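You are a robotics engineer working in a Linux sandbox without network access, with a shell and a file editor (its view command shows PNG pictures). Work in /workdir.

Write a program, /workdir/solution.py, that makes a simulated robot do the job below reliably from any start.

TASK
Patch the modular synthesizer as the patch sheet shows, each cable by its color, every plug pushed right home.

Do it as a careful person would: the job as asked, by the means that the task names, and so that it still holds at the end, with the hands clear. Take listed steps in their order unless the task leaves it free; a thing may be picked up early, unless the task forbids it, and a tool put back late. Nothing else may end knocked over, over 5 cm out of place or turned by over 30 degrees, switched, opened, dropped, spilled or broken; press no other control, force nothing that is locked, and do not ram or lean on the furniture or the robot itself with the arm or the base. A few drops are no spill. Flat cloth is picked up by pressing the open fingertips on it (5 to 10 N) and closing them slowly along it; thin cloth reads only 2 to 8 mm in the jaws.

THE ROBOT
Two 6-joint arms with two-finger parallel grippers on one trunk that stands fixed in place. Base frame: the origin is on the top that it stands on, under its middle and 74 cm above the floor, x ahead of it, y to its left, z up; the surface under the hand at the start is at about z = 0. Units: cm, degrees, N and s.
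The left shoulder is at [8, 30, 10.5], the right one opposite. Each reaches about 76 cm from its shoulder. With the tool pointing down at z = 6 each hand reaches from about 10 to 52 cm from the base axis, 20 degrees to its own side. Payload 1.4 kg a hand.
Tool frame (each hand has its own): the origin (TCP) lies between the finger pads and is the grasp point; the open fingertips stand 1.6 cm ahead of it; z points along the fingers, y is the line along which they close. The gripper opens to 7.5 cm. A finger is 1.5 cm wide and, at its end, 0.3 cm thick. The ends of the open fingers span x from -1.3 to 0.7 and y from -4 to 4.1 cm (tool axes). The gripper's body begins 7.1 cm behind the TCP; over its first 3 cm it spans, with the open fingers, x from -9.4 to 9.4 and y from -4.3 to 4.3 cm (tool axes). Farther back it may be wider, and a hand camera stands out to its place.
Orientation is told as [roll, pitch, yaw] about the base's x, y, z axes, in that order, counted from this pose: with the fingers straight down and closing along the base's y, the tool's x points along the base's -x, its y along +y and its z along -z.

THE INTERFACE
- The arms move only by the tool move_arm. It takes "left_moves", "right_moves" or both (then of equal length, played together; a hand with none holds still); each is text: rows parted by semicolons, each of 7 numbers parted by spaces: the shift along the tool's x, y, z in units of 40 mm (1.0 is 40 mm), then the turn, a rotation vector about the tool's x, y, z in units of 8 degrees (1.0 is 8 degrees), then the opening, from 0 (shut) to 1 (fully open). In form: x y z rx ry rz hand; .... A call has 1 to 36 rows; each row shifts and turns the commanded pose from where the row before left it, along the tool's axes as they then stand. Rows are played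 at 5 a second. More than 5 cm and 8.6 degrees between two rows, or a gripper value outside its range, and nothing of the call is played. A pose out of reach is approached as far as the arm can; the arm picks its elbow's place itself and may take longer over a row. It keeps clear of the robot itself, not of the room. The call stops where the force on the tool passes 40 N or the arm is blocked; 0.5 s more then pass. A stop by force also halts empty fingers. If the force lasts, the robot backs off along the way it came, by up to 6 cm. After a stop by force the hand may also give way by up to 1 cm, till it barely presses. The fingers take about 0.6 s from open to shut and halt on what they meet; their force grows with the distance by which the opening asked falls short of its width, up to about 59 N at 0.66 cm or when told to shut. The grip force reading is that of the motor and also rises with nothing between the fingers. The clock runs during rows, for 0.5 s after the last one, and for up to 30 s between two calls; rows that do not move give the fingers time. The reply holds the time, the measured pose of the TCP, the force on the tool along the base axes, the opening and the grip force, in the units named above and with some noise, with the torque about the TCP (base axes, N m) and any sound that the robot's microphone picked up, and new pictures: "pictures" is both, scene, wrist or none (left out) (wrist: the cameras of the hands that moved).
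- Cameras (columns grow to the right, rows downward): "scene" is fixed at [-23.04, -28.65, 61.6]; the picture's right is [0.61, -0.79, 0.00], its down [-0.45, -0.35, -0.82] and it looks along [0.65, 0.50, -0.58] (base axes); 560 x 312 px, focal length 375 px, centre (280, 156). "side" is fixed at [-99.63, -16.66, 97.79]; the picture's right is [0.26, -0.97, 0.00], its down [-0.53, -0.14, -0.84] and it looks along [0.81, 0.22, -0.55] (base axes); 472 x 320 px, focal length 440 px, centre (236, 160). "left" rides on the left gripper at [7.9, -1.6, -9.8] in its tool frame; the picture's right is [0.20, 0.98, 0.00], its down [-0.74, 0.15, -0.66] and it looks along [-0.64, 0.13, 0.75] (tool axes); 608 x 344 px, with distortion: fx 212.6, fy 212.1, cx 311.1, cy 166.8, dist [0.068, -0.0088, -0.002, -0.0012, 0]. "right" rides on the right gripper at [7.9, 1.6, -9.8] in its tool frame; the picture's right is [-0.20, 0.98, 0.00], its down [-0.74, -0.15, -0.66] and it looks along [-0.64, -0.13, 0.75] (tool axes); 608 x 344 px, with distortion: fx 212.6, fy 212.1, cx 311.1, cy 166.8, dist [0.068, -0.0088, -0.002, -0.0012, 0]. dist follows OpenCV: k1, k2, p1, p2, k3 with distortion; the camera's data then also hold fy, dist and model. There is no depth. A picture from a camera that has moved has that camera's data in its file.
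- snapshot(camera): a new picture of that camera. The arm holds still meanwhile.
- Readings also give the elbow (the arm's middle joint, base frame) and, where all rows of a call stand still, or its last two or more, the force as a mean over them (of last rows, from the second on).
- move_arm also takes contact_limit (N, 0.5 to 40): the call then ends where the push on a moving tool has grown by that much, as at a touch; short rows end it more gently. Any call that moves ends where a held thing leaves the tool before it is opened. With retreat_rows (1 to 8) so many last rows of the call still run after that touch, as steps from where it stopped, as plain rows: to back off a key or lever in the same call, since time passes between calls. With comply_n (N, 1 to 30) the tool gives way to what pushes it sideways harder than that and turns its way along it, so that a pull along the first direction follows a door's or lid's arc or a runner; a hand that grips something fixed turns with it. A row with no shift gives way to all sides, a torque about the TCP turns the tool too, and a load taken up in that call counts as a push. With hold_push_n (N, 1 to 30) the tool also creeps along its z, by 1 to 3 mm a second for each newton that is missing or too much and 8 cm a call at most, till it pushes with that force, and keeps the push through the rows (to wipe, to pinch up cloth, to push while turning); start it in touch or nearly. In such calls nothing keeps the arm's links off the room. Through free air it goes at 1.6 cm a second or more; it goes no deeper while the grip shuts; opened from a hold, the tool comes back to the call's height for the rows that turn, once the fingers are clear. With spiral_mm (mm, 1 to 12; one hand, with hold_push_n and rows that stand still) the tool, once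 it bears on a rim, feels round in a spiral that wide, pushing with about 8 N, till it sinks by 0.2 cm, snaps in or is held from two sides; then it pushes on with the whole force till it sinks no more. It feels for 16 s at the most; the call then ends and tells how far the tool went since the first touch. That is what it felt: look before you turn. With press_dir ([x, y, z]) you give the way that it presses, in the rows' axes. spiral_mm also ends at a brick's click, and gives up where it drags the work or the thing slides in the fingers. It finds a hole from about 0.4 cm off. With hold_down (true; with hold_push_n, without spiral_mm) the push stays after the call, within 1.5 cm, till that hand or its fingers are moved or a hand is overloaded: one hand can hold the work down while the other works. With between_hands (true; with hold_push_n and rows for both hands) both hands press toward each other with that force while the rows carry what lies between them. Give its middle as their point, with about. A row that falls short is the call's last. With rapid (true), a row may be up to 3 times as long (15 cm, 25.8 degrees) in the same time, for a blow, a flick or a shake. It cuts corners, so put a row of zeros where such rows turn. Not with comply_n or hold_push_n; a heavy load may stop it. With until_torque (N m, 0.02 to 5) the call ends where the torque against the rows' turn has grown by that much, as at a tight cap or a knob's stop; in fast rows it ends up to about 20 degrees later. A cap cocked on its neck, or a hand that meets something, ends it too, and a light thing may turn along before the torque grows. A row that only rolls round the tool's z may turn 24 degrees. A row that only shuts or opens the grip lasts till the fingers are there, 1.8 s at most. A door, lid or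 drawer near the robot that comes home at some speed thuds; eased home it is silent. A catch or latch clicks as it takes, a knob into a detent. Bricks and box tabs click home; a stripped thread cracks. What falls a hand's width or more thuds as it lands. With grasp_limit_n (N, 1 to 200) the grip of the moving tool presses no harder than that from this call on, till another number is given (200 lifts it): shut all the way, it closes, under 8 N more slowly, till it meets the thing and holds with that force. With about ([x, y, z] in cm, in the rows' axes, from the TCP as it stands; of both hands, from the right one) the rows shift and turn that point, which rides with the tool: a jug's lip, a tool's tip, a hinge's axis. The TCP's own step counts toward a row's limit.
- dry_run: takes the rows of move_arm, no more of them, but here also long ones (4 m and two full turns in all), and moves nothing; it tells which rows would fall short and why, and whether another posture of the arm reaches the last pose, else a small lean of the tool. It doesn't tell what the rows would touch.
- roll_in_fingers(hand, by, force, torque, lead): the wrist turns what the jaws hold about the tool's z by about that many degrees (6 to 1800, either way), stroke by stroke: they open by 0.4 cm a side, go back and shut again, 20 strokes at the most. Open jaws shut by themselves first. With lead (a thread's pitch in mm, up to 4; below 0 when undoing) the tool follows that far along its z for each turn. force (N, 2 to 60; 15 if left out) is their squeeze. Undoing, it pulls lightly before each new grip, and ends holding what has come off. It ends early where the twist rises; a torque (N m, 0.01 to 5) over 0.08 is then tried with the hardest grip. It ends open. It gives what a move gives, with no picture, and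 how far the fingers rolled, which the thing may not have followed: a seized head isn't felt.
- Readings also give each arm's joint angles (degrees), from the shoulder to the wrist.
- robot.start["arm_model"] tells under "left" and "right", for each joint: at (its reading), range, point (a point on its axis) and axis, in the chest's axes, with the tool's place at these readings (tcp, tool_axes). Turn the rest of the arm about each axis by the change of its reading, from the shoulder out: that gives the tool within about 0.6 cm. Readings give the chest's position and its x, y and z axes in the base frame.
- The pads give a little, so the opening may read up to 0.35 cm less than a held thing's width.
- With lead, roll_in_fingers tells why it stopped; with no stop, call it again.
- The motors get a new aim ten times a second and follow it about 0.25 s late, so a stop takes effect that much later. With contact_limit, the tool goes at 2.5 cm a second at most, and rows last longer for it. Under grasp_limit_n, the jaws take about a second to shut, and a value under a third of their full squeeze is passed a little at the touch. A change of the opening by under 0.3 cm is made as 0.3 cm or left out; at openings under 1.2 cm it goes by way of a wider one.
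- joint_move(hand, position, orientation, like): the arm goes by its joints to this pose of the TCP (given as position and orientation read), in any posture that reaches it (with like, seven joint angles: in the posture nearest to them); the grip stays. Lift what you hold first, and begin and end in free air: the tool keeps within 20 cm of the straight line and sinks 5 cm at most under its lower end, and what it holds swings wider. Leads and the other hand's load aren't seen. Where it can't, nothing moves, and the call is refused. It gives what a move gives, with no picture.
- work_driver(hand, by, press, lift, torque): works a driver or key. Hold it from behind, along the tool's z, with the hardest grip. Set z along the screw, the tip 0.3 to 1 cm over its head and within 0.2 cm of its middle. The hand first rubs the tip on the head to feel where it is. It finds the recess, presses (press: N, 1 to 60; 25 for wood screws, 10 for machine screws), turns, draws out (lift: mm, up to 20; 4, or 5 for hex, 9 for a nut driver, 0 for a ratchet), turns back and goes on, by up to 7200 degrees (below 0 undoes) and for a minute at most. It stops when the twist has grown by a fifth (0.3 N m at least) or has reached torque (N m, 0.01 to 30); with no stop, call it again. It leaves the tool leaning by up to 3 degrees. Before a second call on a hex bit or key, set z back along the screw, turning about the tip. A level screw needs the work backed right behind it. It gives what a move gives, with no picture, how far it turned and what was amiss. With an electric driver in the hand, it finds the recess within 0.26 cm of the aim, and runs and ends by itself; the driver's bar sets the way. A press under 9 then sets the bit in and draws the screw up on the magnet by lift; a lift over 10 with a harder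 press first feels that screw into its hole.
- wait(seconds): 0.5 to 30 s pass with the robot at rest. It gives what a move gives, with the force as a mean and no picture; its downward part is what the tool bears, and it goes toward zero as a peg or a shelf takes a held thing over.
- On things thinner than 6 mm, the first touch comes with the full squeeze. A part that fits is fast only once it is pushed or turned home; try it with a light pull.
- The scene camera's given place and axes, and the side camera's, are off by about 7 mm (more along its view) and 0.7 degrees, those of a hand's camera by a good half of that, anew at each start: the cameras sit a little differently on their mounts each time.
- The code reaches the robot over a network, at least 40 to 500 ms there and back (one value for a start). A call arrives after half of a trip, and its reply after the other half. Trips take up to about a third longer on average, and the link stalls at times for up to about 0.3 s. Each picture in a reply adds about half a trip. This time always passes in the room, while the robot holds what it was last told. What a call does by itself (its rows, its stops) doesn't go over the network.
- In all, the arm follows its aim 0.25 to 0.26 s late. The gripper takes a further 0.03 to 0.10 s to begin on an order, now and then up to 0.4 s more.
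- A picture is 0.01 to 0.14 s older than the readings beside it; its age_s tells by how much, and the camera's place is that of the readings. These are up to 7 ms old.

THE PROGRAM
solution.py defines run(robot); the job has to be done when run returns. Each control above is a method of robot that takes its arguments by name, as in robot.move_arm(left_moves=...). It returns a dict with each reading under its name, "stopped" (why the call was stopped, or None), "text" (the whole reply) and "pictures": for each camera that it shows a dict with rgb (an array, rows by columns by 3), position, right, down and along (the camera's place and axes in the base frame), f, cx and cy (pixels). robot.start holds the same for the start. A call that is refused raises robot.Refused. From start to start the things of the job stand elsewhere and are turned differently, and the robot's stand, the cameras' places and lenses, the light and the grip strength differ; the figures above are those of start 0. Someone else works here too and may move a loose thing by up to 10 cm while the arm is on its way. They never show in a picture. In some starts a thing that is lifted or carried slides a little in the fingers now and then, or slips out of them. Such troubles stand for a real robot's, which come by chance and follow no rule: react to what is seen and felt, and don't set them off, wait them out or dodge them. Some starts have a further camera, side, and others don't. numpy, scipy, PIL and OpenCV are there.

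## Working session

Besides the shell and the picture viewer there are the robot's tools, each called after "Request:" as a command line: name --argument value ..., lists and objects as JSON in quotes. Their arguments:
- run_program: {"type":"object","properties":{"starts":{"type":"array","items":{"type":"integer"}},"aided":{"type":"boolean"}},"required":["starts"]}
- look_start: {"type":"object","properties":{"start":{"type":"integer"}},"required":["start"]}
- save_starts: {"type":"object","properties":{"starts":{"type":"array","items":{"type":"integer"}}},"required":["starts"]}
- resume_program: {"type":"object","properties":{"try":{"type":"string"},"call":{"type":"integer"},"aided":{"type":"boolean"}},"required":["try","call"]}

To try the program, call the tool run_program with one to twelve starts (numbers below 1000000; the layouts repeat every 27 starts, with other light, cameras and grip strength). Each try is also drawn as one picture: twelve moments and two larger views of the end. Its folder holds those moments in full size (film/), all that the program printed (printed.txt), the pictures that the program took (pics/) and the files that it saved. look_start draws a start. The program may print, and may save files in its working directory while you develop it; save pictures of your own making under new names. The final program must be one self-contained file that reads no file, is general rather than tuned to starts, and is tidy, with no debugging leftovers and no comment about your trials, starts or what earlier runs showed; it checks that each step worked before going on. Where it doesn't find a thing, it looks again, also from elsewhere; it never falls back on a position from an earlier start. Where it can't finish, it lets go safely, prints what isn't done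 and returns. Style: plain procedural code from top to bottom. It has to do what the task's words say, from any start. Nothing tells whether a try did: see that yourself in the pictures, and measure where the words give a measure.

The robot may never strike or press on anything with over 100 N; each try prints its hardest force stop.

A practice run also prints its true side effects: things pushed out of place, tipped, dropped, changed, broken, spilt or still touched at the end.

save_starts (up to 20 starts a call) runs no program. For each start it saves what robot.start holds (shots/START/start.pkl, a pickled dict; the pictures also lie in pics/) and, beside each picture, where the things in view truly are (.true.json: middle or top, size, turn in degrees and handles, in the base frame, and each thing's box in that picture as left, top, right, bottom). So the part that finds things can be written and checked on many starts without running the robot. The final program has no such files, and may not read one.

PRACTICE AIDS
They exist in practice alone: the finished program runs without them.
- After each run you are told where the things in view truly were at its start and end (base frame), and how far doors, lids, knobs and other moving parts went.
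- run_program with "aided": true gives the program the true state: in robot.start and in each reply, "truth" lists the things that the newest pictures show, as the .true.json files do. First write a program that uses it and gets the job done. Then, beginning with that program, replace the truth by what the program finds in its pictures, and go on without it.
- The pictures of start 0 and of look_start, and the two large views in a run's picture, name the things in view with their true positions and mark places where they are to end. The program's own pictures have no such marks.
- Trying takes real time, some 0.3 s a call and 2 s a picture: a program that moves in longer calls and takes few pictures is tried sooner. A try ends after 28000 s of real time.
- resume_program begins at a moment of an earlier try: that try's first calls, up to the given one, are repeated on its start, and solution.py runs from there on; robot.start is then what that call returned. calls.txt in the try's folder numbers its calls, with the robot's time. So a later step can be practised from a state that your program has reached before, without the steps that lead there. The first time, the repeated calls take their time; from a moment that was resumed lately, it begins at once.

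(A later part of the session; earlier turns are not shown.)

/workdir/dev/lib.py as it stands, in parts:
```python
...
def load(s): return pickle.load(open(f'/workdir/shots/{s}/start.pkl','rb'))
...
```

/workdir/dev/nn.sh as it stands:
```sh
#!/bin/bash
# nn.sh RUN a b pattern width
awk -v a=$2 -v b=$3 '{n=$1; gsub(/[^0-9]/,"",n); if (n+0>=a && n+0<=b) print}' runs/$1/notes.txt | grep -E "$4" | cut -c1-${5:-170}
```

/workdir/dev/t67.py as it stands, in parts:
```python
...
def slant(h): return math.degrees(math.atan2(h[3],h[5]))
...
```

```bash
cd /workdir && dev/nn.sh 041_start73 117 260 'locate|choose|refit|close_on|check_held|##|watched|take |RAISED' 210 | sed 's/  */ /g' | head -90
```

```text
[122 t301] refit_plug [view- white [ 50.22 -35.8 0.73 -0.84 -0.52 -0.16] [-0.1 -0.55 -0.83]] -> [[ 50.16 -35.76 0.71 -0.84 -0.52 -0.16] 1.07]
[122 t301] refit_plug [view- white [ 50.22 -35.8 0.73 -0.84 -0.52 -0.16] [ 0.46 -0.34 -0.82]] -> [[ 50.25 -35.77 0.74 -0.83 -0.53 -0.16] 1.12]
[122 t301] locate [white] -> [[ 50.22 -35.8 0.81 -0.84 -0.53 -0.15]] [([57.7, -23.7, 6.2], -104.0, 1), ([49.5, -36.2, 0.6], -64.0, 90)]
[122 t301] choose_grasp [[[ 50.22 -35.8 0.81 -0.84 -0.53 -0.15]] white dict 0.00] -> <right s90 t9 c0.8 [ 50.22 -35.8 0.81 -0.84 -0.53 -0.15]>
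[123 t306] refit_plug [view+ white [ 50.22 -35.8 0.81 -0.84 -0.53 -0.15] [0. 0. 1.]] -> [[ 50.67 -35.56 0.81 -0.88 -0.45 -0.15] 0.94]
[123 t306] refit_plug [view+ white [ 51.48 -35.01 1.04 -0.84 -0.53 -0.15] [0. 0. 1.]] -> [[ 50.54 -35.61 1.04 -0.88 -0.45 -0.15] 0.90]
[123 t306] refit_plug [view+ white [ 48.96 -36.58 0.58 -0.84 -0.53 -0.15] [0. 0. 1.]] -> [[ 50.8 -35.51 0.58 -0.88 -0.45 -0.15] 0.87]
[124 t308] refit_plug [view+ white [ 50.67 -35.56 0.81 -0.88 -0.45 -0.15] [0. 0. 1.]] -> [[ 50.75 -35.55 0.81 -0.88 -0.46 -0.15] 0.75]
[124 t308] refit_plug [view+ white [ 51.99 -34.89 1.03 -0.88 -0.45 -0.15] [0. 0. 1.]] -> [[ 50.6 -35.58 1.03 -0.88 -0.45 -0.15] 0.68]
[124 t308] refit_plug [view+ white [ 49.35 -36.23 0.58 -0.88 -0.45 -0.15] [0. 0. 1.]] -> [[ 50.88 -35.52 0.58 -0.88 -0.46 -0.15] 0.70]
[127 t313] check_held [right] -> None [ 0.33 -0. 0.83 1. 0. 0. ] [([57.7, -23.7, 6.2], -104.0, 1), ([49.6, -36.5, 0.6], -63.0, 90)]
[128 t316] close_on [right [ 50.75 -35.55 0.81 -0.88 -0.46 -0.15] True] -> None [ 0.33 -0. 0.83 1. 0. 0. ] 1.09 z4.4 al-90 sd1 ht9 slant99/90 w1.09 F1 g56
[128 t316] take [<right s90 t9 c0.8 [ 50.22 -35.8 0.81 -0.84 -0.53 -0.15]> white] -> None [ 0.33 -0. 0.83 1. 0. 0. ] 1.09
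[132 t330] ## bear z0.9 al-95 sd29 ht0 slant99/90 w1.09 F-1 g13 => z1.6 al-85 sd86 ht35 slant96/90 w1.09 F5 g12
[133 t331] refit_plug [view- white [ 46.64 -37.49 0.6 0.26 -0.97 0. ] [0. 0. 1.]] -> [[ 46.65 -38.33 0.6 0.13 -0.99 0. ] 0.97]
[133 t331] refit_plug [view- white [ 46.25 -36.05 0.6 0.26 -0.97 0. ] [0. 0. 1.]] -> [[ 46.63 -38.34 0.6 0.12 -0.99 0. ] 0.86]
[133 t331] refit_plug [view- white [ 47.03 -38.94 0.6 0.26 -0.97 0. ] [0. 0. 1.]] -> [[ 46.65 -38.34 0.6 0.14 -0.99 0. ] 0.97]
[134 t334] refit_plug [view- white [ 46.65 -38.33 0.6 0.13 -0.99 0. ] [0. 0. 1.]] -> [[ 46.79 -39.35 0.6 -0.04 -1. 0. ] 0.98]
[134 t334] refit_plug [view- white [ 46.44 -36.84 0.6 0.13 -0.99 0. ] [0. 0. 1.]] -> [[ 47.22 -37.18 0.6 -0.05 -1. 0. ] 0.33]
[134 t334] refit_plug [view- white [ 46.85 -39.81 0.6 0.13 -0.99 0. ] [0. 0. 1.]] -> [[ 46.79 -39.37 0.6 -0.04 -1. 0. ] 1.00]
[137 t339] check_held [right] -> None [ 0.91 -0.04 1.86 0.83 0. 0.56] [([57.7, -23.7, 6.2], -105.0, 0), ([46.5, -41.1, 0.9], -34.0, 104)]
[137 t339] close_on [right [ 46.79 -39.35 0.6 -0.04 -1. 0. ] True] RAISED the grip is too near an end of the plug
[137 t339] ## take_anew z4.4 al-90 sd1 ht9 slant99/90 w1.09 F1 g56 RAISED the grip is too near an end of the plug
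[137 t339] plug_in [white [out 6]] RAISED the grip is too near an end of the plug
[145 t359] refit_plug [view- white [ 46.47 -39.22 1.03 -0.65 -0.75 -0.1 ] [ 0.23 -0.72 -0.66]] -> [[ 46.37 -39.21 0.98 -0.64 -0.76 -0.1 ] 0.59]
[145 t359] refit_plug [view- white [ 46.47 -39.22 1.03 -0.65 -0.75 -0.1 ] [ 0.57 -0.11 -0.82]] -> [[ 46.49 -39.1 1.03 -0.67 -0.73 -0.13] 1.06]
[145 t359] locate [white] -> [[ 46.47 -39.22 0.6 -0.71 -0.71 0. ]] [([57.7, -23.7, 6.2], -105.0, 0), ([45.7, -39.9, 0.6], -51.0, 91)]
[145 t359] choose_grasp [[[ 46.47 -39.22 0.6 -0.71 -0.71 0. ]] white dict 0.60] -> <right s90 t0 c1.8 [ 46.47 -39.22 0.6 -0.71 -0.71 0. ]>
[146 t365] refit_plug [view+ white [ 46.47 -39.22 0.6 -0.71 -0.71 0. ] [0. 0. 1.]] -> [[ 46.81 -39.12 0.6 -0.74 -0.67 0. ] 1.03]
[146 t365] refit_plug [view+ white [ 47.53 -38.16 0.6 -0.71 -0.71 0. ] [0. 0. 1.]] -> [[ 46.8 -39.12 0.6 -0.74 -0.68 0. ] 1.01]
[146 t365] refit_plug [view+ white [ 45.41 -40.28 0.6 -0.71 -0.71 0. ] [0. 0. 1.]] -> [[ 46.78 -39.13 0.6 -0.74 -0.67 0. ] 0.96]
[147 t367] refit_plug [view+ white [ 46.81 -39.12 0.6 -0.74 -0.67 0. ] [0. 0. 1.]] -> [[ 46.82 -39.12 0.6 -0.73 -0.68 0. ] 0.74]
[147 t367] refit_plug [view+ white [ 47.92 -38.11 0.6 -0.74 -0.67 0. ] [0. 0. 1.]] -> [[ 46.82 -39.11 0.6 -0.73 -0.68 0. ] 0.69]
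[147 t367] refit_plug [view+ white [ 45.7 -40.13 0.6 -0.74 -0.67 0. ] [0. 0. 1.]] -> [[ 46.82 -39.12 0.6 -0.73 -0.68 0. ] 0.69]
[150 t372] check_held [right] -> None [-0.05 -0.05 0.95 1. 0. 0.01] [([57.7, -23.7, 6.2], -105.0, 0), ([45.8, -39.9, 0.6], -51.0, 91)]
[151 t375] close_on [right [ 46.82 -39.12 0.6 -0.73 -0.68 0. ] True] -> None [-0.05 -0.05 0.95 1. 0. 0.01] 1.09 z4.2 al-92 sd6 ht1 slant91/90 w1.09 F1 g56
[151 t375] take [<right s90 t0 c1.8 [ 46.47 -39.22 0.6 -0.71 -0.71 0. ]> white] -> None [-0.05 -0.05 0.95 1. 0. 0.01] 1.09
[155 t386] ## bear z0.9 al-91 sd5 ht0 slant91/90 w1.12 F-0 g14 => z1.3 al-85 sd77 ht34 slant89/90 w1.12 F6 g14
[156 t388] refit_plug [view- white [ 44.15 -37.07 0.6 -0. -1. 0. ] [0. 0. 1.]] -> [[ 43.97 -37.57 0.6 -0.14 -0.99 0. ] 0.92]
[156 t388] refit_plug [view- white [ 44.15 -35.57 0.6 -0. -1. 0. ] [0. 0. 1.]] -> [[ 43.95 -37.57 0.6 -0.14 -0.99 0. ] 0.85]
[156 t388] refit_plug [view- white [ 44.15 -38.57 0.6 -0. -1. 0. ] [0. 0. 1.]] -> [[ 43.96 -37.58 0.6 -0.15 -0.99 0. ] 0.90]
[157 t390] refit_plug [view- white [ 43.97 -37.57 0.6 -0.14 -0.99 0. ] [0. 0. 1.]] -> [[ 43.77 -38.11 0.6 -0.31 -0.95 0. ] 0.95]
[157 t390] refit_plug [view- white [ 44.19 -36.09 0.6 -0.14 -0.99 0. ] [0. 0. 1.]] -> [[ 44.05 -36.67 0.6 -0.01 -1. 0. ] 0.35]
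[157 t390] refit_plug [view- white [ 43.76 -39.06 0.6 -0.14 -0.99 0. ] [0. 0. 1.]] -> [[ 43.76 -38.1 0.6 -0.31 -0.95 0. ] 0.94]
[160 t396] check_held [right] -> None [ 0.51 -0.1 1.57 0.83 -0. 0.56] [([57.7, -23.7, 6.2], -105.0, 0), ([43.1, -39.3, 0.9], -48.0, 104)]
[161 t398] close_on [right [ 43.77 -38.11 0.6 -0.31 -0.95 0. ] True] -> None [ 0.51 -0.1 1.57 0.83 -0. 0.56] 1.09 z4.5 al-89 sd53 ht34 slant72/56 w1.09 F-0 g56
[161 t398] ## take_anew z4.2 al-92 sd6 ht1 slant91/90 w1.09 F1 g56 => z4.5 al-89 sd53 ht34 slant72/56 w1.09 F-0 g56
[164 t414] watched 0.78 slant 56->72.5 along 0.13 face -0.38 tilt 28/28
[168 t429] ## bear z0.6 al-88 sd-6 ht17 slant71/72 w1.12 F0 g14 => z1.0 al-90 sd59 ht34 slant76/72 w1.12 F6 g13
[169 t430] refit_plug [view- white [ 46.59 -38.22 0.6 0.26 -0.97 0. ] [0. 0. 1.]] -> [[ 46.34 -38.11 0.6 0.09 -1. 0. ] 0.94]
[169 t430] refit_plug [view- white [ 46.2 -36.77 0.6 0.26 -0.97 0. ] [0. 0. 1.]] -> [[ 46.34 -38.09 0.6 0.09 -1. 0. ] 0.91]
[169 t430] refit_plug [view- white [ 46.97 -39.66 0.6 0.26 -0.97 0. ] [0. 0. 1.]] -> [[ 46.34 -38.11 0.6 0.1 -1. 0. ] 0.88]
[170 t433] refit_plug [view- white [ 46.34 -38.11 0.6 0.09 -1. 0. ] [0. 0. 1.]] -> [[ 46.16 -38.99 0.6 -0.11 -0.99 0. ] 0.91]
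[170 t433] refit_plug [view- white [ 46.2 -36.61 0.6 0.09 -1. 0. ] [0. 0. 1.]] -> [[ 46.16 -38.99 0.6 -0.11 -0.99 0. ] 0.82]
[170 t433] refit_plug [view- white [ 46.48 -39.6 0.6 0.09 -1. 0. ] [0. 0. 1.]] -> [[ 46.16 -38.99 0.6 -0.11 -0.99 0. ] 0.92]
[173 t439] check_held [right] -> None [ 0.67 -0.14 1.68 0.83 -0. 0.55] [([57.7, -23.7, 6.2], -106.0, 0), ([45.8, -40.2, 0.9], -18.0, 104)]
[173 t439] close_on [right [ 46.16 -38.99 0.6 -0.11 -0.99 0. ] True] RAISED the grip is too near an end of the plug
[173 t439] ## take_anew z12.8 al-10 sd-26 ht70 slant83/72 w1.09 F0 g56 RAISED the grip is too near an end of the plug
[173 t439] insert [right [out 6]] RAISED the grip is too near an end of the plug
[173 t439] plug_in [white [out 6]] RAISED the grip is too near an end of the plug
[179 t450] refit_plug [view+ white [ 46.38 -39.28 0.99 -0.57 -0.82 -0.01] [ 0.34 -0.15 -0.93]] -> [[ 46.38 -39.21 0.98 -0.57 -0.82 -0.01] 1.18]
[179 t450] refit_plug [view- white [ 46.38 -39.28 0.99 -0.57 -0.82 -0.01] [ 0.64 -0.6 -0.48]] -> [[ 46.35 -39.28 0.94 -0.56 -0.83 0. ] 0.88]
[179 t450] locate [white] -> [[ 46.38 -39.28 0.6 -0.58 -0.82 0. ]] [([57.7, -23.7, 6.2], -106.0, 0), ([45.7, -39.7, 0.6], -36.0, 90)]
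[179 t450] choose_grasp [[[ 46.38 -39.28 0.6 -0.58 -0.82 0. ]] white dict 1.20] -> <right s56 t34 c5.9 [ 46.38 -39.28 0.6 -0.58 -0.82 0. ]>
[180 t456] refit_plug [view- white [ 46.38 -39.28 0.6 -0.58 -0.82 0. ] [0. 0. 1.]] -> [[ 46.38 -39.28 0.6 -0.58 -0.81 0. ] 1.23]
[180 t456] refit_plug [view- white [ 47.25 -38.05 0.6 -0.58 -0.82 0. ] [0. 0. 1.]] -> [[ 46.39 -39.27 0.6 -0.58 -0.81 0. ] 1.18]
[180 t456] refit_plug [view- white [ 45.52 -40.5 0.6 -0.58 -0.82 0. ] [0. 0. 1.]] -> [[ 46.37 -39.29 0.6 -0.58 -0.81 0. ] 1.18]
[181 t458] refit_plug [view- white [ 46.38 -39.28 0.6 -0.58 -0.81 0. ] [0. 0. 1.]] -> [[ 46.39 -39.24 0.6 -0.58 -0.81 0. ] 1.20]
[181 t458] refit_plug [view- white [ 47.25 -38.06 0.6 -0.58 -0.81 0. ] [0. 0. 1.]] -> [[ 46.38 -39.25 0.6 -0.58 -0.81 0. ] 1.15]
[181 t458] refit_plug [view- white [ 45.5 -40.51 0.6 -0.58 -0.81 0. ] [0. 0. 1.]] -> [[ 46.4 -39.24 0.6 -0.58 -0.81 0. ] 1.15]
[184 t463] check_held [right] -> None [ 0.65 -0.14 1.71 0.82 -0. 0.57] [([57.7, -23.7, 6.2], -106.0, 0), ([46.5, -40.7, 1.0], -11.0, 106)]
[184 t463] close_on [right [ 46.39 -39.24 0.6 -0.58 -0.81 0. ] True] RAISED the grip is too near an end of the plug
[184 t463] take [<right s56 t34 c5.9 [ 46.38 -39.28 0.6 -0.58 -0.82 0. ]> white] RAISED the grip is too near an end of the plug
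[184 t463] plug_in [white [out 6]] RAISED the grip is too near an end of the plug
[190 t475] refit_plug [view- white [ 46.9 -39.76 0.88 -0.42 -0.91 0.02] [ 0.06 -0.03 -1. ]] -> [[ 46.87 -39.78 0.88 -0.43 -0.9 0.02] 1.25]
[190 t475] refit_plug [view+ white [ 46.9 -39.76 0.88 -0.42 -0.91 0.02] [ 0.74 -0.17 -0.65]] -> [[ 46.84 -39.67 0.79 -0.43 -0.9 0. ] 0.55]
[190 t475] locate [white] -> [[ 46.9 -39.76 0.6 -0.43 -0.9 0. ]] [([57.7, -23.7, 6.2], -106.0, 0), ([46.2, -40.2, 0.6], -26.0, 90)]
[190 t475] choose_grasp [[[ 46.9 -39.76 0.6 -0.43 -0.9 0. ]] white dict 1.80] -> <right s110 t20 c4.7 [ 46.9 -39.76 0.6 -0.43 -0.9 0. ]>
[191 t480] refit_plug [view+ white [ 46.9 -39.76 0.6 -0.43 -0.9 0. ] [0. 0. 1.]] -> [[ 47.03 -39.55 0.6 -0.43 -0.9 0. ] 0.94]
[191 t480] refit_plug [view+ white [ 47.54 -38.4 0.6 -0.43 -0.9 0. ] [0. 0. 1.]] -> [[ 47.03 -39.55 0.6 -0.43 -0.9 0. ] 0.91]
[191 t480] refit_plug [view+ white [ 46.26 -41.11 0.6 -0.43 -0.9 0. ] [0. 0. 1.]] -> [[ 47.03 -39.58 0.6 -0.43 -0.9 0. ] 0.88]
[192 t482] refit_plug [view+ white [ 47.03 -39.55 0.6 -0.43 -0.9 0. ] [0. 0. 1.]] -> [[ 47.02 -39.55 0.6 -0.43 -0.9 0. ] 0.81]
[192 t482] refit_plug [view+ white [ 47.67 -38.2 0.6 -0.43 -0.9 0. ] [0. 0. 1.]] -> [[ 47.04 -39.55 0.6 -0.43 -0.9 0. ] 0.76]
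[192 t482] refit_plug [view+ white [ 46.39 -40.91 0.6 -0.43 -0.9 0. ] [0. 0. 1.]] -> [[ 47.02 -39.56 0.6 -0.43 -0.9 0. ] 0.76]
[195 t487] check_held [right] -> None [ 0.21 -0.05 1. 0.94 0. -0.34] [([57.7, -23.7, 6.2], -106.0, 0), ([46.0, -40.1, 0.6], -46.0, 90)]
[196 t490] close_on [right [ 47.02 -39.55 0.6 -0.43 -0.9 0. ] True] -> None [ 0.21 -0.05 1. 0.94 0. -0.34] 1.09 z4.4 al-91 sd1 ht20 slant111/110 w1.09 F0 g56
[196 t490] take [<right s110 t20 c4.7 [ 46.9 -39.76 0.6 -0.43 -0.9 0. ]> white] -> None [ 0.21 -0.05 1. 0.94 0. -0.34] 1.09
[200 t501] ## bear z0.6 al-90 sd0 ht20 slant110/110 w1.09 F-2 g11 => z1.1 al-101 sd41 ht33 slant77/110 w1.12 F4 g12
[201 t502] refit_plug [view- white [ 44.14 -37.12 0.6 -0. -1. 0. ] [0. 0. 1.]] -> [[ 43.96 -37.36 0.6 -0.14 -0.99 0. ] 0.91]
[201 t502] refit_plug [view- white [ 44.14 -35.62 0.6 -0. -1. 0. ] [0. 0. 1.]] -> [[ 43.99 -36.29 0.6 0.09 -1. 0. ] 0.33]
```

```bash
cd /workdir && cat dev/t80.py; ls runs/041_start73/pics | sed -n 60,100p | tr '\n' ' '
```

```text
exec(open('/workdir/dev/at.py').read())
run=sys.argv[1]; pl=normal_plugs(np.array(eval(sys.argv[2]))); ims=[]
for n in map(int,sys.argv[3].split(',')):
    v=seen(run,n); ims.append(crop_plug(v,[pl],half=55,k=3,gain=1.2))
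show(ims,4,1,sys.argv[3].split(','))
076_right.png 086_scene.json 086_scene.png 087_right.json 087_right.png 088_right.json 088_right.png 094_right.json 094_right.png 099_right.json 099_right.png 112_scene.json 112_scene.png 113_right.json 113_right.png 114_right.json 114_right.png 115_right.json 115_right.png 117_right.json 117_right.png 119_right.json 119_right.png 123_left.json 123_left.png 125_scene.json 125_scene.png 126_right.json 126_right.png 127_right.json 127_right.png 130_right.json 130_right.png 131_right.json 131_right.png 135_right.json 135_right.png 149_scene.json 149_scene.png 150_right.json 150_right.png 
```

```bash
cd /workdir && cat dev/at.py; cat > dev/t83.py <<'EOF'
import pickle,sys,numpy as np
L=[e for e in pickle.load(open(f'/workdir/runs/{sys.argv[1]}/log.pkl','rb')) if e[0]=='call']
col,arm=sys.argv[2],sys.argv[3]
for rng in sys.argv[4:]:
    a,b=map(int,rng.split('-'))
    for n in range(a,b+1):
        e=L[n-1]; r=e[3]
        T=[(t['centre'],t['yaw'],t['tilt']) for t in r.get('truth',[]) if t['name']==col+' plug' and t['centre'][2]<6]
        print(n,e[1][:5],r.get(arm+'_position'),r.get(arm+'_orientation'),r.get(arm+'_grip_width'),r.get(arm+'_contact_force'),T)
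    print()
EOF
python3 dev/t83.py 041_start73 white right 130-137 180-184
```

```text
"""at(run,call): restores the state nearest before a call and takes that call's readings"""
exec(open('/workdir/dev/lib.py').read())
import re
def at(run,call):
    S=pickle.load(open(f'/workdir/runs/{run}/snaps.pkl','rb')); snap(run,max(k for k in S if k<=call))
    L=runlog(run); m=re.search(r'RESUMED (\d+)',open(f'/workdir/runs/{run}/notes.txt').readline()); n=int(m.group(1)) if m else 0; last=None
    for e in L[1:]:
        if e[0]=='call':
            n+=1
            if n>call: break
            if 'clock' in e[3]: last=e
        if e[0]=='keep' and e[1]=='see': set_state(e[2]['state']); world.filled=e[2]['filled']
    st=world.state.copy(); take_reply(dict(last[3],pictures={})); set_state(st); return last
def seen(run,call):
    """the hand view of a call, as see() returned it"""
    at(run,call); n=0
    for e in runlog(run)[1:]:
        if e[0]=='call': n+=1; last=e[3] if e[3].get('pictures') else last if n>1 else None
        if e[0]=='keep' and e[1]=='see' and n==call:
            k=e[2]; arm=LEFT if k['arm']=='left' else RIGHT; arm.width=k['width']; world.reply['pictures']={arm.name:withrgb(last['pictures'][arm.name])}
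            return dict(hand_view(arm),p=k['p'],R=k['R'])
130 move_ [46.32, -37.4, 1.79] [1.0, 0.2, 107.8] 1.09 [-1.8, -1.0, -0.3] [([46.4, -38.8, 0.9], -2.0, 99)]
131 move_ [46.33, -37.38, 1.8] [1.0, 0.3, 107.9] 1.09 [0.1, 0.5, -0.7] [([46.4, -38.8, 0.9], -2.0, 99)]
132 move_ [46.32, -36.69, 1.82] [3.4, 35.1, 109.3] 1.09 [-1.9, 1.0, 5.1] [([46.3, -38.4, 1.6], -30.0, 121)]
133 move_ [46.36, -36.68, 1.83] [3.2, 35.0, 109.1] 1.78 [-1.6, 1.3, 4.4] [([46.1, -38.7, 0.9], -22.0, 104)]
134 move_ [46.72, -37.8, 2.19] [2.6, 34.8, 101.4] 1.82 [-1.2, 0.1, 0.2] [([46.1, -39.9, 0.8], -23.0, 100)]
135 move_ [46.85, -38.94, 2.04] [2.3, 34.8, 91.3] 1.82 [-1.1, 0.0, 0.1] [([46.1, -40.9, 0.9], -41.0, 104)]
136 move_ [46.87, -38.86, 1.89] [2.3, 34.8, 91.5] 1.82 [-2.3, 0.4, 4.4] [([46.1, -40.9, 0.9], -41.0, 104)]
137 move_ [46.92, -38.86, 1.89] [2.2, 34.9, 91.4] 1.09 [-2.3, 0.2, 4.2] [([46.5, -41.1, 0.9], -34.0, 104)]

180 move_ [46.2, -38.21, 5.73] [4.7, 34.3, 99.8] 4.29 [1.3, 0.3, -0.9] [([45.7, -39.7, 0.6], -36.0, 90)]
181 move_ [46.66, -38.63, 3.89] [2.8, 34.9, 98.1] 4.29 [0.0, 0.2, -1.4] [([45.7, -39.7, 0.6], -36.0, 90)]
182 move_ [46.43, -38.94, 1.99] [3.2, 35.0, 98.2] 4.29 [0.9, 2.1, 2.6] [([45.6, -39.8, 1.0], -46.0, 105)]
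183 move_ [46.42, -38.93, 1.92] [3.3, 34.9, 98.3] 4.29 [-1.6, 0.5, 4.4] [([45.6, -39.8, 1.0], -46.0, 105)]
184 move_ [46.68, -38.94, 1.93] [2.4, 35.1, 97.8] 1.09 [-2.3, -0.4, 3.7] [([46.5, -40.7, 1.0], -11.0, 106)]
```

```bash
cd /workdir && ls runs/041_start73/film | tr '\n' ' '; grep -n "pictures='wrist'\|snapshot" runs/041_start73/calls.txt | head -3 | cut -c1-200; ls runs/041_start73/pics/*.png | xargs -n1 basename | tr '\n' ' ' | cut -c1-1500
```

```text
00_0s.png 01_44s.png 02_92s.png 03_143s.png 04_209s.png 05_321s.png 06_468s.png 07_552s.png 08_648s.png 09_792s.png 10_938s.png 11_1126s.png 9:9 37.9 s snapshot
10:10 38.5 s snapshot
32:32 97.4 s snapshot
000_left.png 000_right.png 000_scene.png 000_side.png 003_left.png 004_left.png 006_left.png 009_right.png 011_right.png 012_right.png 014_scene.png 015_scene.png 016_right.png 017_right.png 019_right.png 021_right.png 025_right.png 027_right.png 033_right.png 034_right.png 038_right.png 043_left.png 047_scene.png 048_right.png 049_right.png 052_right.png 053_right.png 060_right.png 070_right.png 076_right.png 086_scene.png 087_right.png 088_right.png 094_right.png 099_right.png 112_scene.png 113_right.png 114_right.png 115_right.png 117_right.png 119_right.png 123_left.png 125_scene.png 126_right.png 127_right.png 130_right.png 131_right.png 135_right.png 149_scene.png 150_right.png 151_right.png 152_right.png 153_right.png 155_right.png 156_right.png 159_right.png 161_right.png 166_right.png 167_right.png 171_right.png 175_scene.png 176_right.png 177_right.png 178_right.png 179_right.png 180_right.png 182_right.png 185_right.png 187_right.png 192_right.png 193_right.png 196_right.png 199_left.png 202_right.png 206_right.png 207_right.png 211_right.png 215_scene.png 216_right.png 217_right.png 218_right.png 219_right.png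 222_right.png 227_scene.png 228_right.png 229_right.png 230_right.png 231_right.png 234_right.png 236_right.png 241_right.png 242_right.png 245_right.png 248_left.png 251_right.png 255_right.png 256_right.png 260_right.png 263_left.png 265_right.png 270_right.png 271_right.png 274_right.png 278_scene.png 279_right.png 280_right.png 281_right.png 282_right.pn
```

View /workdir/runs/041_start73/film.png

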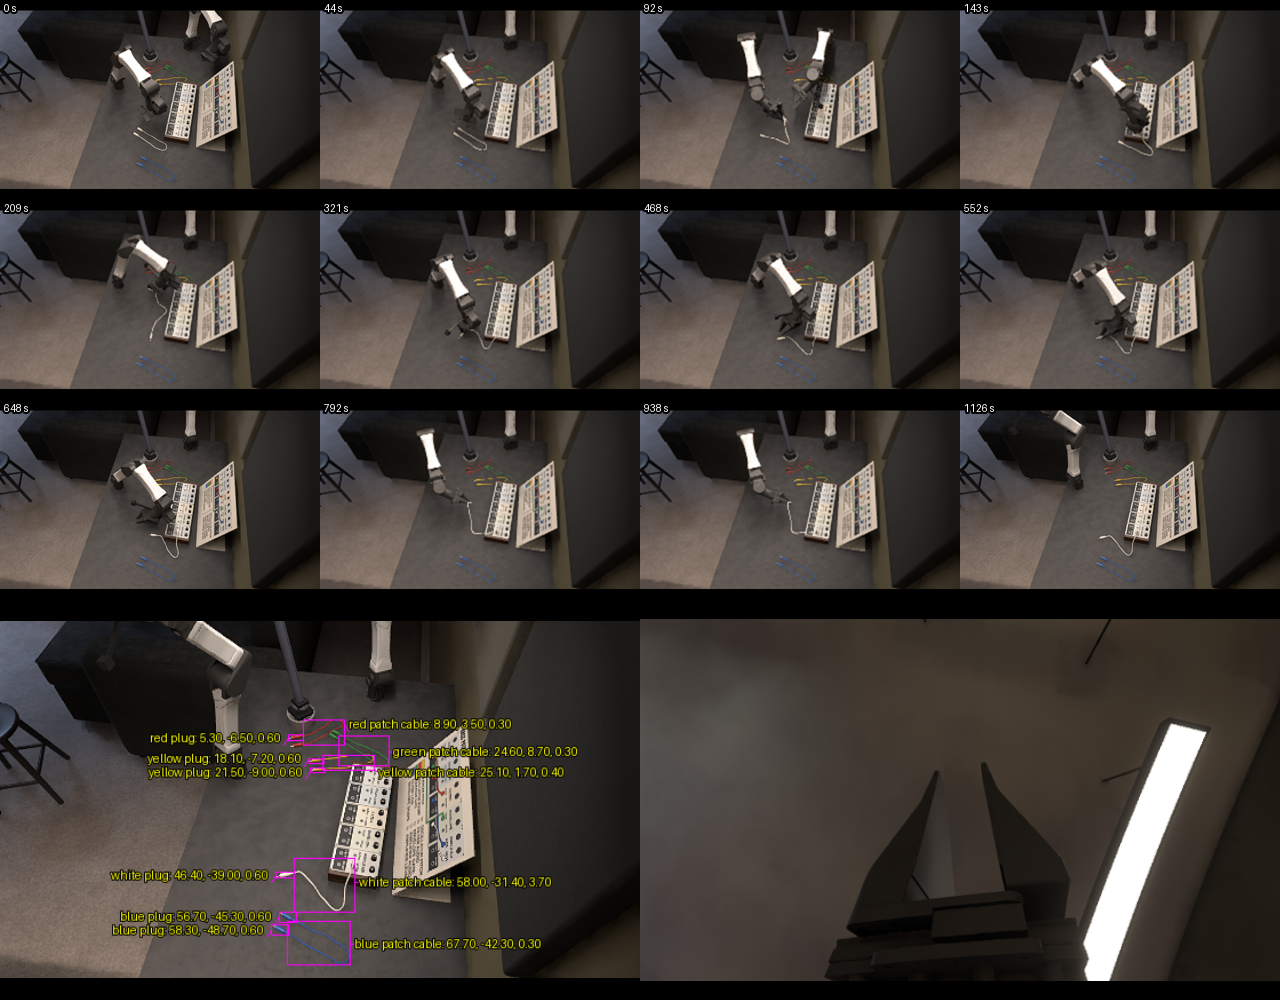

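```bash
cd /workdir && python3 - <<'EOF'
from PIL import Image, ImageDraw
import numpy as np
d='runs/041_start73/'
names=['pics/161_right.png','pics/166_right.png','pics/167_right.png','pics/171_right.png','pics/215_scene.png','pics/216_right.png','pics/217_right.png','pics/218_right.png','pics/219_right.png']
W=Image.new('RGB',(3*520,3*294))
for i,n in enumerate(names):
    im=Image.open(d+n).convert('RGB').resize((520,294)); a=np.asarray(im).astype(float); a=255*(a/255)**0.7; im=Image.fromarray(a.astype('uint8')); ImageDraw.Draw(im).text((4,4),n,fill=(255,255,0)); W.paste(im,((i%3)*520,(i//3)*294))
W.save('view/m.png')
EOF
```

```text
(no output)
```

View /workdir/view/m.png

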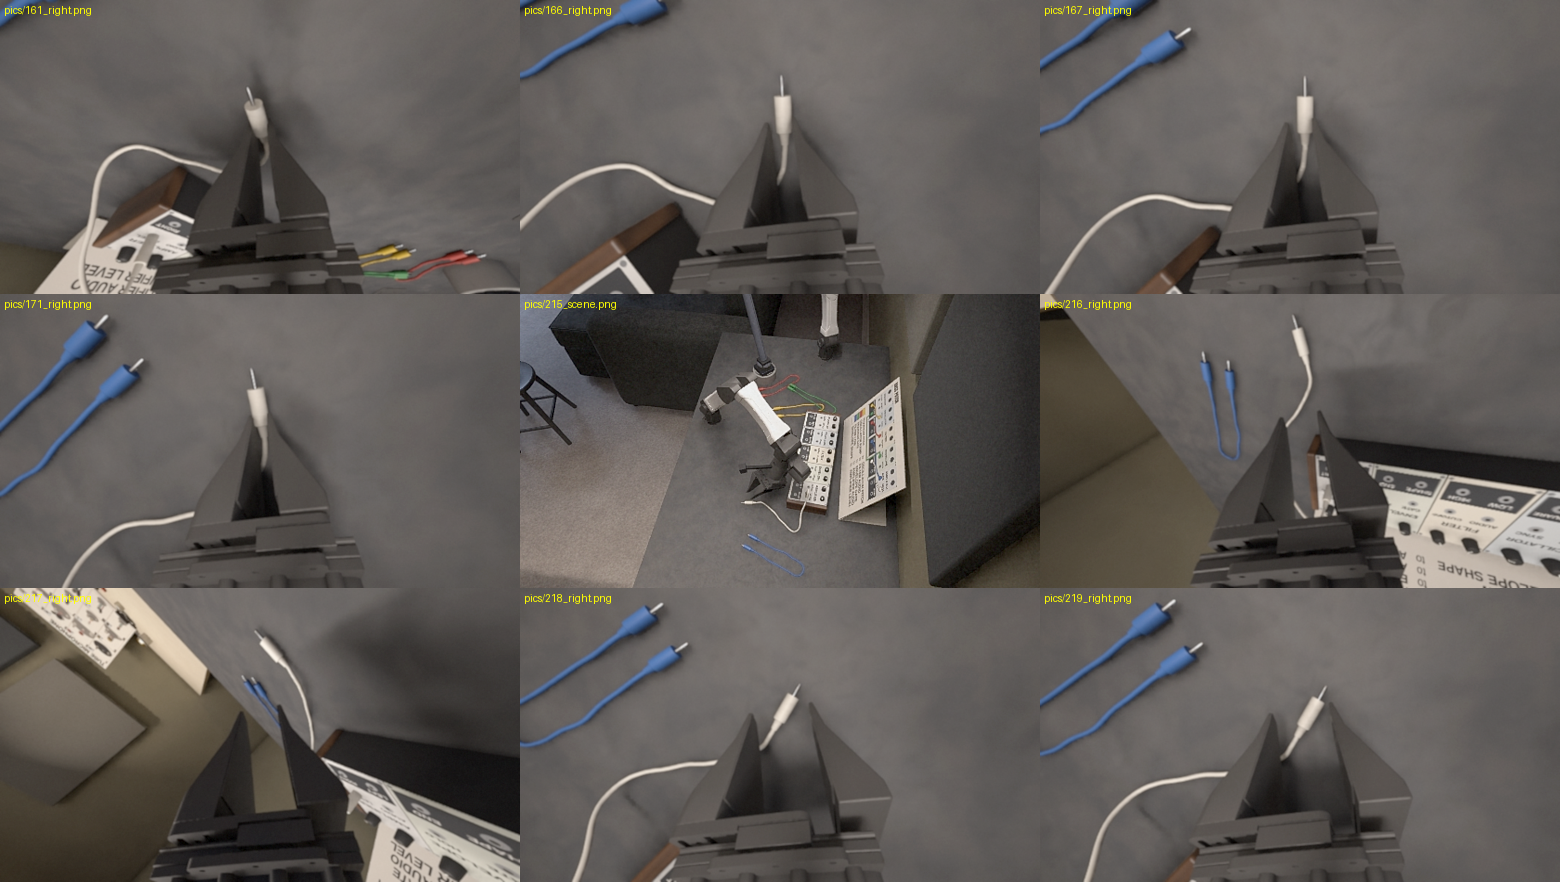

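```bash
cd /workdir && cat > dev/t84.py <<'EOF'
import re,glob,pickle,numpy as np,sys
def nums(s): return [float(x) for x in re.findall(r'-?\d+\.?\d*',s)]
def az(v): return np.degrees(np.arctan2(v[1],v[0]))
def w(a): return (a+180)%360-180
rows=[]
for d in sorted(glob.glob('/workdir/runs/03[6-9]_*')+glob.glob('/workdir/runs/04*_*')):
    try: L=open(d+'/notes.txt').read().split('\n')
    except: continue
    taken=None; first=None; last=None; teth=None; col=None; inb=False
    for i,l in enumerate(L):
        m=re.search(r'\] close_on \[(\w+) \[([^\]]*)\]',l)
        if '## take_anew' in l:
            # walk back
            j=i; refits=[]; co=None; ch=None
            while j>0 and '## bear' not in L[j]:
                if 'refit_plug' in L[j]: refits.append(L[j])
                if 'check_held' in L[j]: ch=L[j]
                j-=1
            if not refits or ch is None or i-j>25: continue
            r0=refits[-1]; col=re.search(r'view[+-] (\w+)',r0).group(1); lay=nums(r0.split(col)[1].split(']')[0])
            k=j
            while k>0 and not re.search(r'\] close_on \[.*->',L[k]): k-=1
            tk=nums(re.search(r'close_on \[\w+ \[([^\]]*)\]',L[k]).group(1))
            held=nums(ch.split('None')[1].split(']')[0]); T=eval(ch[ch.index('] [(')+2:]) if '] [(' in ch else []
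            seated=[t for t in T if t[0][2]>5.9 and t[2]<6]
            if not seated:
                for q in range(i,max(i-400,0),-1):
                    if 'connect ['+col in L[q] and '-> True' in L[q]:
                        for z in range(q,0,-1):
                            if 'set_down' in L[z]: seated=[(nums(L[z].split('[')[3])[:3],0,0)]; break
                        break
            lead=(np.array(held[:3])-[-0.35,0,0.6])@held[3:]
            sl=re.findall(r'slant(-?\d+)/',l); res='FAIL' if 'RAISED' in l else sl[-1] if sl else '?'
            if seated:
                t=np.array(seated[0][0]); a0=w(az(tk[3:])-az(tk[:3]-t)); a1=w(az(lay[3:])-az(lay[:3]-t))
                rows.append((d[14:],l.split()[0],f'd {np.hypot(*(lay[:3]-t)[:2]):.0f} a0 {a0:.0f} a1 {a1:.0f} turn {w(az(lay[3:])-az(tk[3:])):.0f}',f'lead {lead:.2f}',res))
            else: rows.append((d[14:],l.split()[0],'free',f'lead {lead:.2f}',res))
fr=[r for r in rows if r[2]=='free']; print(len(fr),'free:',' '.join(r[3][5:]+'/'+r[4] for r in fr))
for r in rows:
    if r[2]!='free': print(*r)
EOF
python3 dev/t84.py
```

```text
82 free: 0.65/56 0.68/56 0.99/56 -0.27/47 0.55/55 0.54/55 0.62/57 0.65/56 0.63/55 0.78/56 0.55/56 0.60/52 1.03/53 0.67/60 0.51/54 1.11/-125 0.27/55 0.97/56 0.54/61 0.62/57 0.56/53 0.49/64 0.83/53 0.52/-135 0.72/-131 0.40/-134 0.85/56 1.01/58 0.52/-138 1.58/FAIL 0.17/74 1.20/55 0.57/55 0.55/55 1.43/49 0.55/56 1.14/58 0.60/56 0.66/55 1.01/57 0.70/56 0.58/57 0.50/55 0.53/57 0.98/56 1.00/58 0.79/57 0.76/55 0.14/59 0.61/55 1.16/57 1.25/56 0.65/56 0.52/54 0.54/56 0.55/56 0.54/54 0.81/64 1.01/57 0.56/56 0.55/55 1.26/57 0.50/55 0.97/53 1.01/56 0.60/56 0.86/57 0.95/56 0.60/55 0.23/56 1.00/57 0.59/54 0.13/67 2.00/FAIL 0.52/65 1.27/65 0.54/56 0.58/55 1.00/74 1.03/74 1.01/74 1.01/74
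039_start20 [90 d 18 a0 8 a1 -62 turn -46 lead 1.04 64
039_start20 [191 d 17 a0 -1 a1 -60 turn 5 lead 1.24 -137
039_start20 [270 d 23 a0 33 a1 20 turn 5 lead 0.45 56
039_start20 [351 d 22 a0 -41 a1 -73 turn -52 lead 0.77 64
039_start21 [67 d 18 a0 -6 a1 35 turn -2 lead 0.55 64
039_start21 [192 d 19 a0 9 a1 -41 turn -28 lead 0.56 -141
039_start21 [282 d 19 a0 36 a1 54 turn 32 lead 0.43 57
039_start21 [385 d 21 a0 -16 a1 53 turn 62 lead 1.05 68
039_start21 [471 d 20 a0 -22 a1 -81 turn -33 lead 0.86 FAIL
039_start22 [79 d 18 a0 -56 a1 -51 turn -8 lead 0.40 -129
039_start22 [286 d 20 a0 41 a1 41 turn -4 lead 0.60 -124
039_start22 [439 d 16 a0 29 a1 66 turn 12 lead 1.02 64
039_start23 [77 d 20 a0 38 a1 -46 turn -46 lead 1.54 FAIL
039_start23 [99 d 20 a0 11 a1 -46 turn -51 lead 0.73 70
039_start23 [203 d 17 a0 46 a1 -54 turn -24 lead 0.66 67
039_start23 [288 d 20 a0 7 a1 -54 turn -21 lead 1.00 65
039_start23 [390 d 20 a0 0 a1 53 turn 10 lead 0.31 -135
039_start23 [490 d 20 a0 80 a1 55 turn 2 lead 0.67 65
039_start24 [85 d 20 a0 -30 a1 -54 turn -29 lead 0.68 59
039_start24 [183 d 18 a0 67 a1 -63 turn -45 lead 1.65 FAIL
039_start24 [209 d 19 a0 -14 a1 -73 turn -44 lead 0.81 73
039_start24 [223 d 19 a0 -55 a1 -73 turn -19 lead 0.80 72
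039_start24 [237 d 19 a0 -60 a1 -73 turn -14 lead 0.80 72
039_start24 [264 d 18 a0 -31 a1 -46 turn -22 lead 0.55 72
039_start24 [278 d 18 a0 -41 a1 -46 turn -5 lead 0.57 68
039_start24 [533 d 17 a0 38 a1 67 turn 2 lead 1.18 -136
039_start24 [896 d 20 a0 38 a1 27 turn 11 lead 0.58 56
039_start25 [76 d 20 a0 30 a1 33 turn 36 lead 0.75 57
039_start25 [303 d 20 a0 33 a1 37 turn 21 lead 0.16 -126
039_start25 [319 d 18 a0 20 a1 31 turn 3 lead 0.45 -104
039_start25 [435 d 16 a0 12 a1 66 turn -4 lead 0.65 64
039_start25 [556 d 19 a0 29 a1 64 turn 28 lead 0.70 -143
039_start25 [576 d 20 a0 36 a1 57 turn 26 lead 0.66 -137
039_start25 [647 d 18 a0 -31 a1 -57 turn -36 lead 1.02 -136
039_start25 [662 d 20 a0 -32 a1 -41 turn -9 lead 1.08 -140
039_start27 [152 d 20 a0 -0 a1 -53 turn -50 lead 0.71 68
039_start27 [271 d 19 a0 38 a1 -56 turn -9 lead 1.09 67
039_start27 [396 d 19 a0 -19 a1 -74 turn -40 lead 0.57 63
039_start27 [1123 d 15 a0 27 a1 76 turn 38 lead 1.47 FAIL
039_start27 [1145 d 21 a0 16 a1 30 turn 29 lead 0.23 -126
039_start27 [1294 d 22 a0 -17 a1 37 turn 30 lead 0.80 60
039_start37 [75 d 19 a0 14 a1 36 turn 44 lead 0.29 47
039_start37 [222 d 20 a0 42 a1 -52 turn -10 lead 0.79 63
039_start37 [344 d 18 a0 18 a1 40 turn 1 lead 0.40 -125
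039_start37 [450 d 16 a0 34 a1 103 turn 33 lead 1.04 -139
039_start37 [466 d 18 a0 88 a1 75 turn -1 lead 1.01 -142
039_start37 [574 d 20 a0 33 a1 75 turn 27 lead 1.10 -140
039_start41 [206 d 19 a0 11 a1 -51 turn -23 lead 1.00 67
039_start41 [506 d 19 a0 -48 a1 -62 turn -29 lead 0.70 58
039_start42 [140 d 21 a0 1 a1 -42 turn -23 lead 0.99 -130
040_start54 [158 d 21 a0 18 a1 -52 turn -54 lead 1.07 65
040_start54 [251 d 19 a0 33 a1 -50 turn -31 lead 0.81 65
040_start54 [394 d 19 a0 10 a1 46 turn -0 lead 0.23 54
040_start54 [473 d 19 a0 45 a1 51 turn 56 lead 0.28 54
040_start54 [510 d 19 a0 26 a1 47 turn 32 lead 0.80 56
040_start54 [523 d 19 a0 23 a1 47 turn 25 lead 0.96 54
040_start55 [86 d 19 a0 -49 a1 -52 turn -34 lead 0.66 60
040_start55 [183 d 18 a0 -11 a1 -50 turn 35 lead 0.83 -136
040_start58 [75 d 19 a0 52 a1 51 turn 55 lead 1.05 52
040_start58 [173 d 6 a0 96 a1 55 turn 73 lead 0.29 68
040_start58 [270 d 21 a0 18 a1 -47 turn -4 lead 0.99 62
040_start58 [372 d 15 a0 14 a1 52 turn 46 lead 0.09 -139
040_start58 [480 d 14 a0 -87 a1 -53 turn -20 lead 1.01 -127
040_start59 [76 d 19 a0 15 a1 53 turn 18 lead 0.55 -125
040_start59 [153 d 19 a0 12 a1 -48 turn -57 lead 1.06 65
040_start61 [74 d 16 a0 10 a1 53 turn 40 lead 0.65 61
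040_start61 [166 d 18 a0 40 a1 -50 turn -62 lead 1.11 64
040_start67 [86 d 16 a0 20 a1 53 turn 76 lead 0.99 -138
040_start67 [166 d 17 a0 -18 a1 -52 turn 3 lead 1.12 55
040_start67 [267 d 18 a0 30 a1 64 turn -44 lead 1.68 FAIL
040_start67 [289 d 18 a0 21 a1 61 turn 26 lead 0.85 -133
040_start67 [468 d 16 a0 -47 a1 -47 turn -80 lead 0.51 56
040_start72 [183 d 17 a0 -16 a1 -48 turn 7 lead 0.88 -135
040_start73 [219 d 16 a0 47 a1 -49 turn -73 lead 0.66 -137
040_start73 [345 d 17 a0 8 a1 -56 turn -3 lead 1.67 FAIL
040_start73 [452 d 18 a0 -23 a1 48 turn 39 lead 0.60 65
040_start73 [538 d 16 a0 -78 a1 -51 turn -41 lead -0.12 55
040_start76 [72 d 18 a0 -56 a1 -51 turn -16 lead 0.70 -138
040_start76 [233 d 17 a0 38 a1 46 turn 29 lead 0.24 -129
040_start76 [321 d 17 a0 -2 a1 53 turn -5 lead 0.75 60
040_start76 [422 d 15 a0 -66 a1 -49 turn -36 lead 0.53 55
040_start78 [70 d 17 a0 -7 a1 -52 turn -24 lead 0.60 67
040_start78 [159 d 17 a0 78 a1 50 turn 56 lead 1.00 58
040_start78 [236 d 21 a0 29 a1 -47 turn 7 lead 0.82 81
040_start78 [325 d 17 a0 25 a1 49 turn -17 lead 0.50 -125
040_start79 [62 d 17 a0 30 a1 -49 turn -54 lead 0.88 63
040_start79 [309 d 17 a0 8 a1 47 turn -1 lead 0.54 72
040_start79 [414 d 17 a0 46 a1 -50 turn -44 lead 0.68 64
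040_start80 [153 d 16 a0 6 a1 -49 turn -1 lead 0.78 87
040_start80 [166 d 20 a0 -22 a1 -47 turn -13 lead 0.58 66
040_start80 [321 d 18 a0 89 a1 56 turn -6 lead 0.34 92
040_start80 [521 d 20 a0 41 a1 55 turn -9 lead 1.32 64
041_start55 [142 d 20 a0 49 a1 48 turn -21 lead 0.43 -125
041_start72 [149 d 15 a0 -38 a1 -52 turn -4 lead 0.15 -122
041_start73 [137 d 18 a0 -32 a1 54 turn 77 lead 1.75 FAIL
041_start73 [161 d 19 a0 -12 a1 45 turn 47 lead 1.26 72
041_start73 [173 d 18 a0 26 a1 52 turn 33 lead 1.44 FAIL
041_start73 [206 d 19 a0 8 a1 45 turn 26 lead 1.23 70
041_start73 [219 d 18 a0 26 a1 52 turn 34 lead 1.32 71
041_start73 [231 d 20 a0 34 a1 43 turn 3 lead 1.46 FAIL
041_start73 [252 d 22 a0 8 a1 45 turn 17 lead 2.40 FAIL
041_start73 [286 d 20 a0 -3 a1 45 turn 45 lead 1.13 76
041_start73 [299 d 20 a0 26 a1 43 turn 18 lead 1.35 75
041_start73 [312 d 19 a0 27 a1 52 turn 31 lead 1.44 75
041_start73 [327 d 19 a0 35 a1 52 turn 17 lead 1.47 FAIL
```

```bash
cd /workdir && dev/nn.sh 041_start73 328 412 'locate|choose|close_on|##|watched|set_down|find_jack|RAISED' 220 | sed 's/  */ /g; s/\[(\[57[^)]*)/[/' | head -50
```

```text
[333 t894] locate [white] -> [[ 46.65 -39.17 0.6 -0.34 -0.94 0. ]] [, ([46.0, -39.7, 0.6], -20.0, 90)]
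[333 t894] choose_grasp [[[ 46.65 -39.17 0.6 -0.34 -0.94 0. ]] white dict 3.60] -> <right s90 t0 c1.8 [ 46.65 -39.17 0.6 -0.34 -0.94 0. ]>
[339 t909] close_on [right [ 46.86 -38.78 0.6 -0.35 -0.94 0. ] True] -> None [-0.14 -0.03 0.84 1. -0. -0. ] 1.09 z4.2 al-90 sd1 ht1 slant90/90 w1.09 F0 g56
[343 t921] ## bear z0.9 al-90 sd0 ht0 slant90/90 w1.12 F-1 g14 => z1.3 al-112 sd24 ht34 slant81/90 w1.12 F5 g14
[349 t932] close_on [right [ 43.93 -37.43 0.6 -0.22 -0.97 0. ] True] -> None [ 0.3 -0.14 1.43 0.83 -0. 0.56] 1.09 z4.5 al-108 sd6 ht34 slant74/56 w1.09 F0 g56
[349 t932] ## take_anew z4.2 al-90 sd1 ht1 slant90/90 w1.09 F0 g56 => z4.5 al-108 sd6 ht34 slant74/56 w1.09 F0 g56
[352 t948] watched 0.43 slant 56->75.3 along -0.62 face -0.31 tilt 29/28
[355 t960] watched 0.59 slant 56->75.8 along 0.08 face -0.48 tilt 30/30
[359 t974] ## bear z0.9 al-88 sd0 ht14 slant74/76 w1.12 F-0 g14 => z1.0 al-108 sd6 ht34 slant74/76 w1.12 F6 g14
[365 t986] close_on [right [ 46.13 -37.92 0.6 0. -1. 0. ] True] -> None [ 0.32 -0.12 1.44 0.83 -0. 0.56] 1.09 z4.7 al-108 sd6 ht34 slant74/56 w1.09 F-1 g56
[365 t986] ## take_anew z12.4 al-30 sd-5 ht69 slant101/76 w1.09 F1 g56 => z4.7 al-108 sd6 ht34 slant74/56 w1.09 F-1 g56
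[368 t1002] watched 0.39 slant 56->77.9 along -0.34 face -0.39 tilt 30/29
[371 t1014] watched 0.60 slant 56->75.4 along 0.11 face -0.44 tilt 30/29
[375 t1028] ## bear z1.1 al-89 sd-0 ht15 slant74/75 w1.12 F1 g14 => z1.1 al-108 sd6 ht34 slant74/75 w1.12 F5 g14
[381 t1040] close_on [right [ 46.23 -37.92 0.6 -0.01 -1. 0. ] True] -> None [ 0.31 -0.13 1.42 0.83 -0. 0.56] 1.09 z4.5 al-108 sd5 ht34 slant74/56 w1.09 F-1 g56
[381 t1040] ## take_anew z12.3 al-29 sd-5 ht70 slant100/75 w1.09 F-1 g57 => z4.5 al-108 sd5 ht34 slant74/56 w1.09 F-1 g56
[384 t1057] watched 0.58 slant 56->76.0 along 0.09 face -0.49 tilt 29/28
[388 t1072] ## bear z1.0 al-88 sd-0 ht14 slant74/76 w1.12 F0 g14 => z1.0 al-108 sd6 ht34 slant74/76 w1.12 F6 g14
[394 t1083] close_on [right [ 46.24 -38.16 0.6 -0.01 -1. 0. ] True] -> None [ 0.31 -0.12 1.42 0.83 -0. 0.56] 1.09 z4.4 al-108 sd5 ht34 slant74/56 w1.09 F-0 g56
[394 t1083] ## take_anew z13.0 al-28 sd-5 ht70 slant99/76 w1.09 F0 g56 => z4.4 al-108 sd5 ht34 slant74/56 w1.09 F-0 g56
[394 t1083] insert [right [out 6]] RAISED the plug did not find the jack
[394 t1083] plug_in [white [out 6]] RAISED the plug did not find the jack
[402 t1101] locate [white] -> [[ 47.63 -41.36 0.6 -0.23 -0.97 0. ]] [, ([46.9, -41.8, 0.6], -13.0, 90)]
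[402 t1101] choose_grasp [[[ 47.63 -41.36 0.6 -0.23 -0.97 0. ]] white dict 4.20] -> <right s90 t23 c5.0 [ 47.63 -41.36 0.6 -0.23 -0.97 0. ]>
[407 t1113] close_on [right [ 47.71 -40.94 0.6 -0.23 -0.97 0. ] True] RAISED the fingers did not close on the plug's body
[407 t1113] take [<right s90 t23 c5.0 [ 47.63 -41.36 0.6 -0.23 -0.97 0. ]> white] RAISED the fingers did not close on the plug's body
[407 t1113] plug_in [white [out 6]] RAISED the fingers did not close on the plug's body
```

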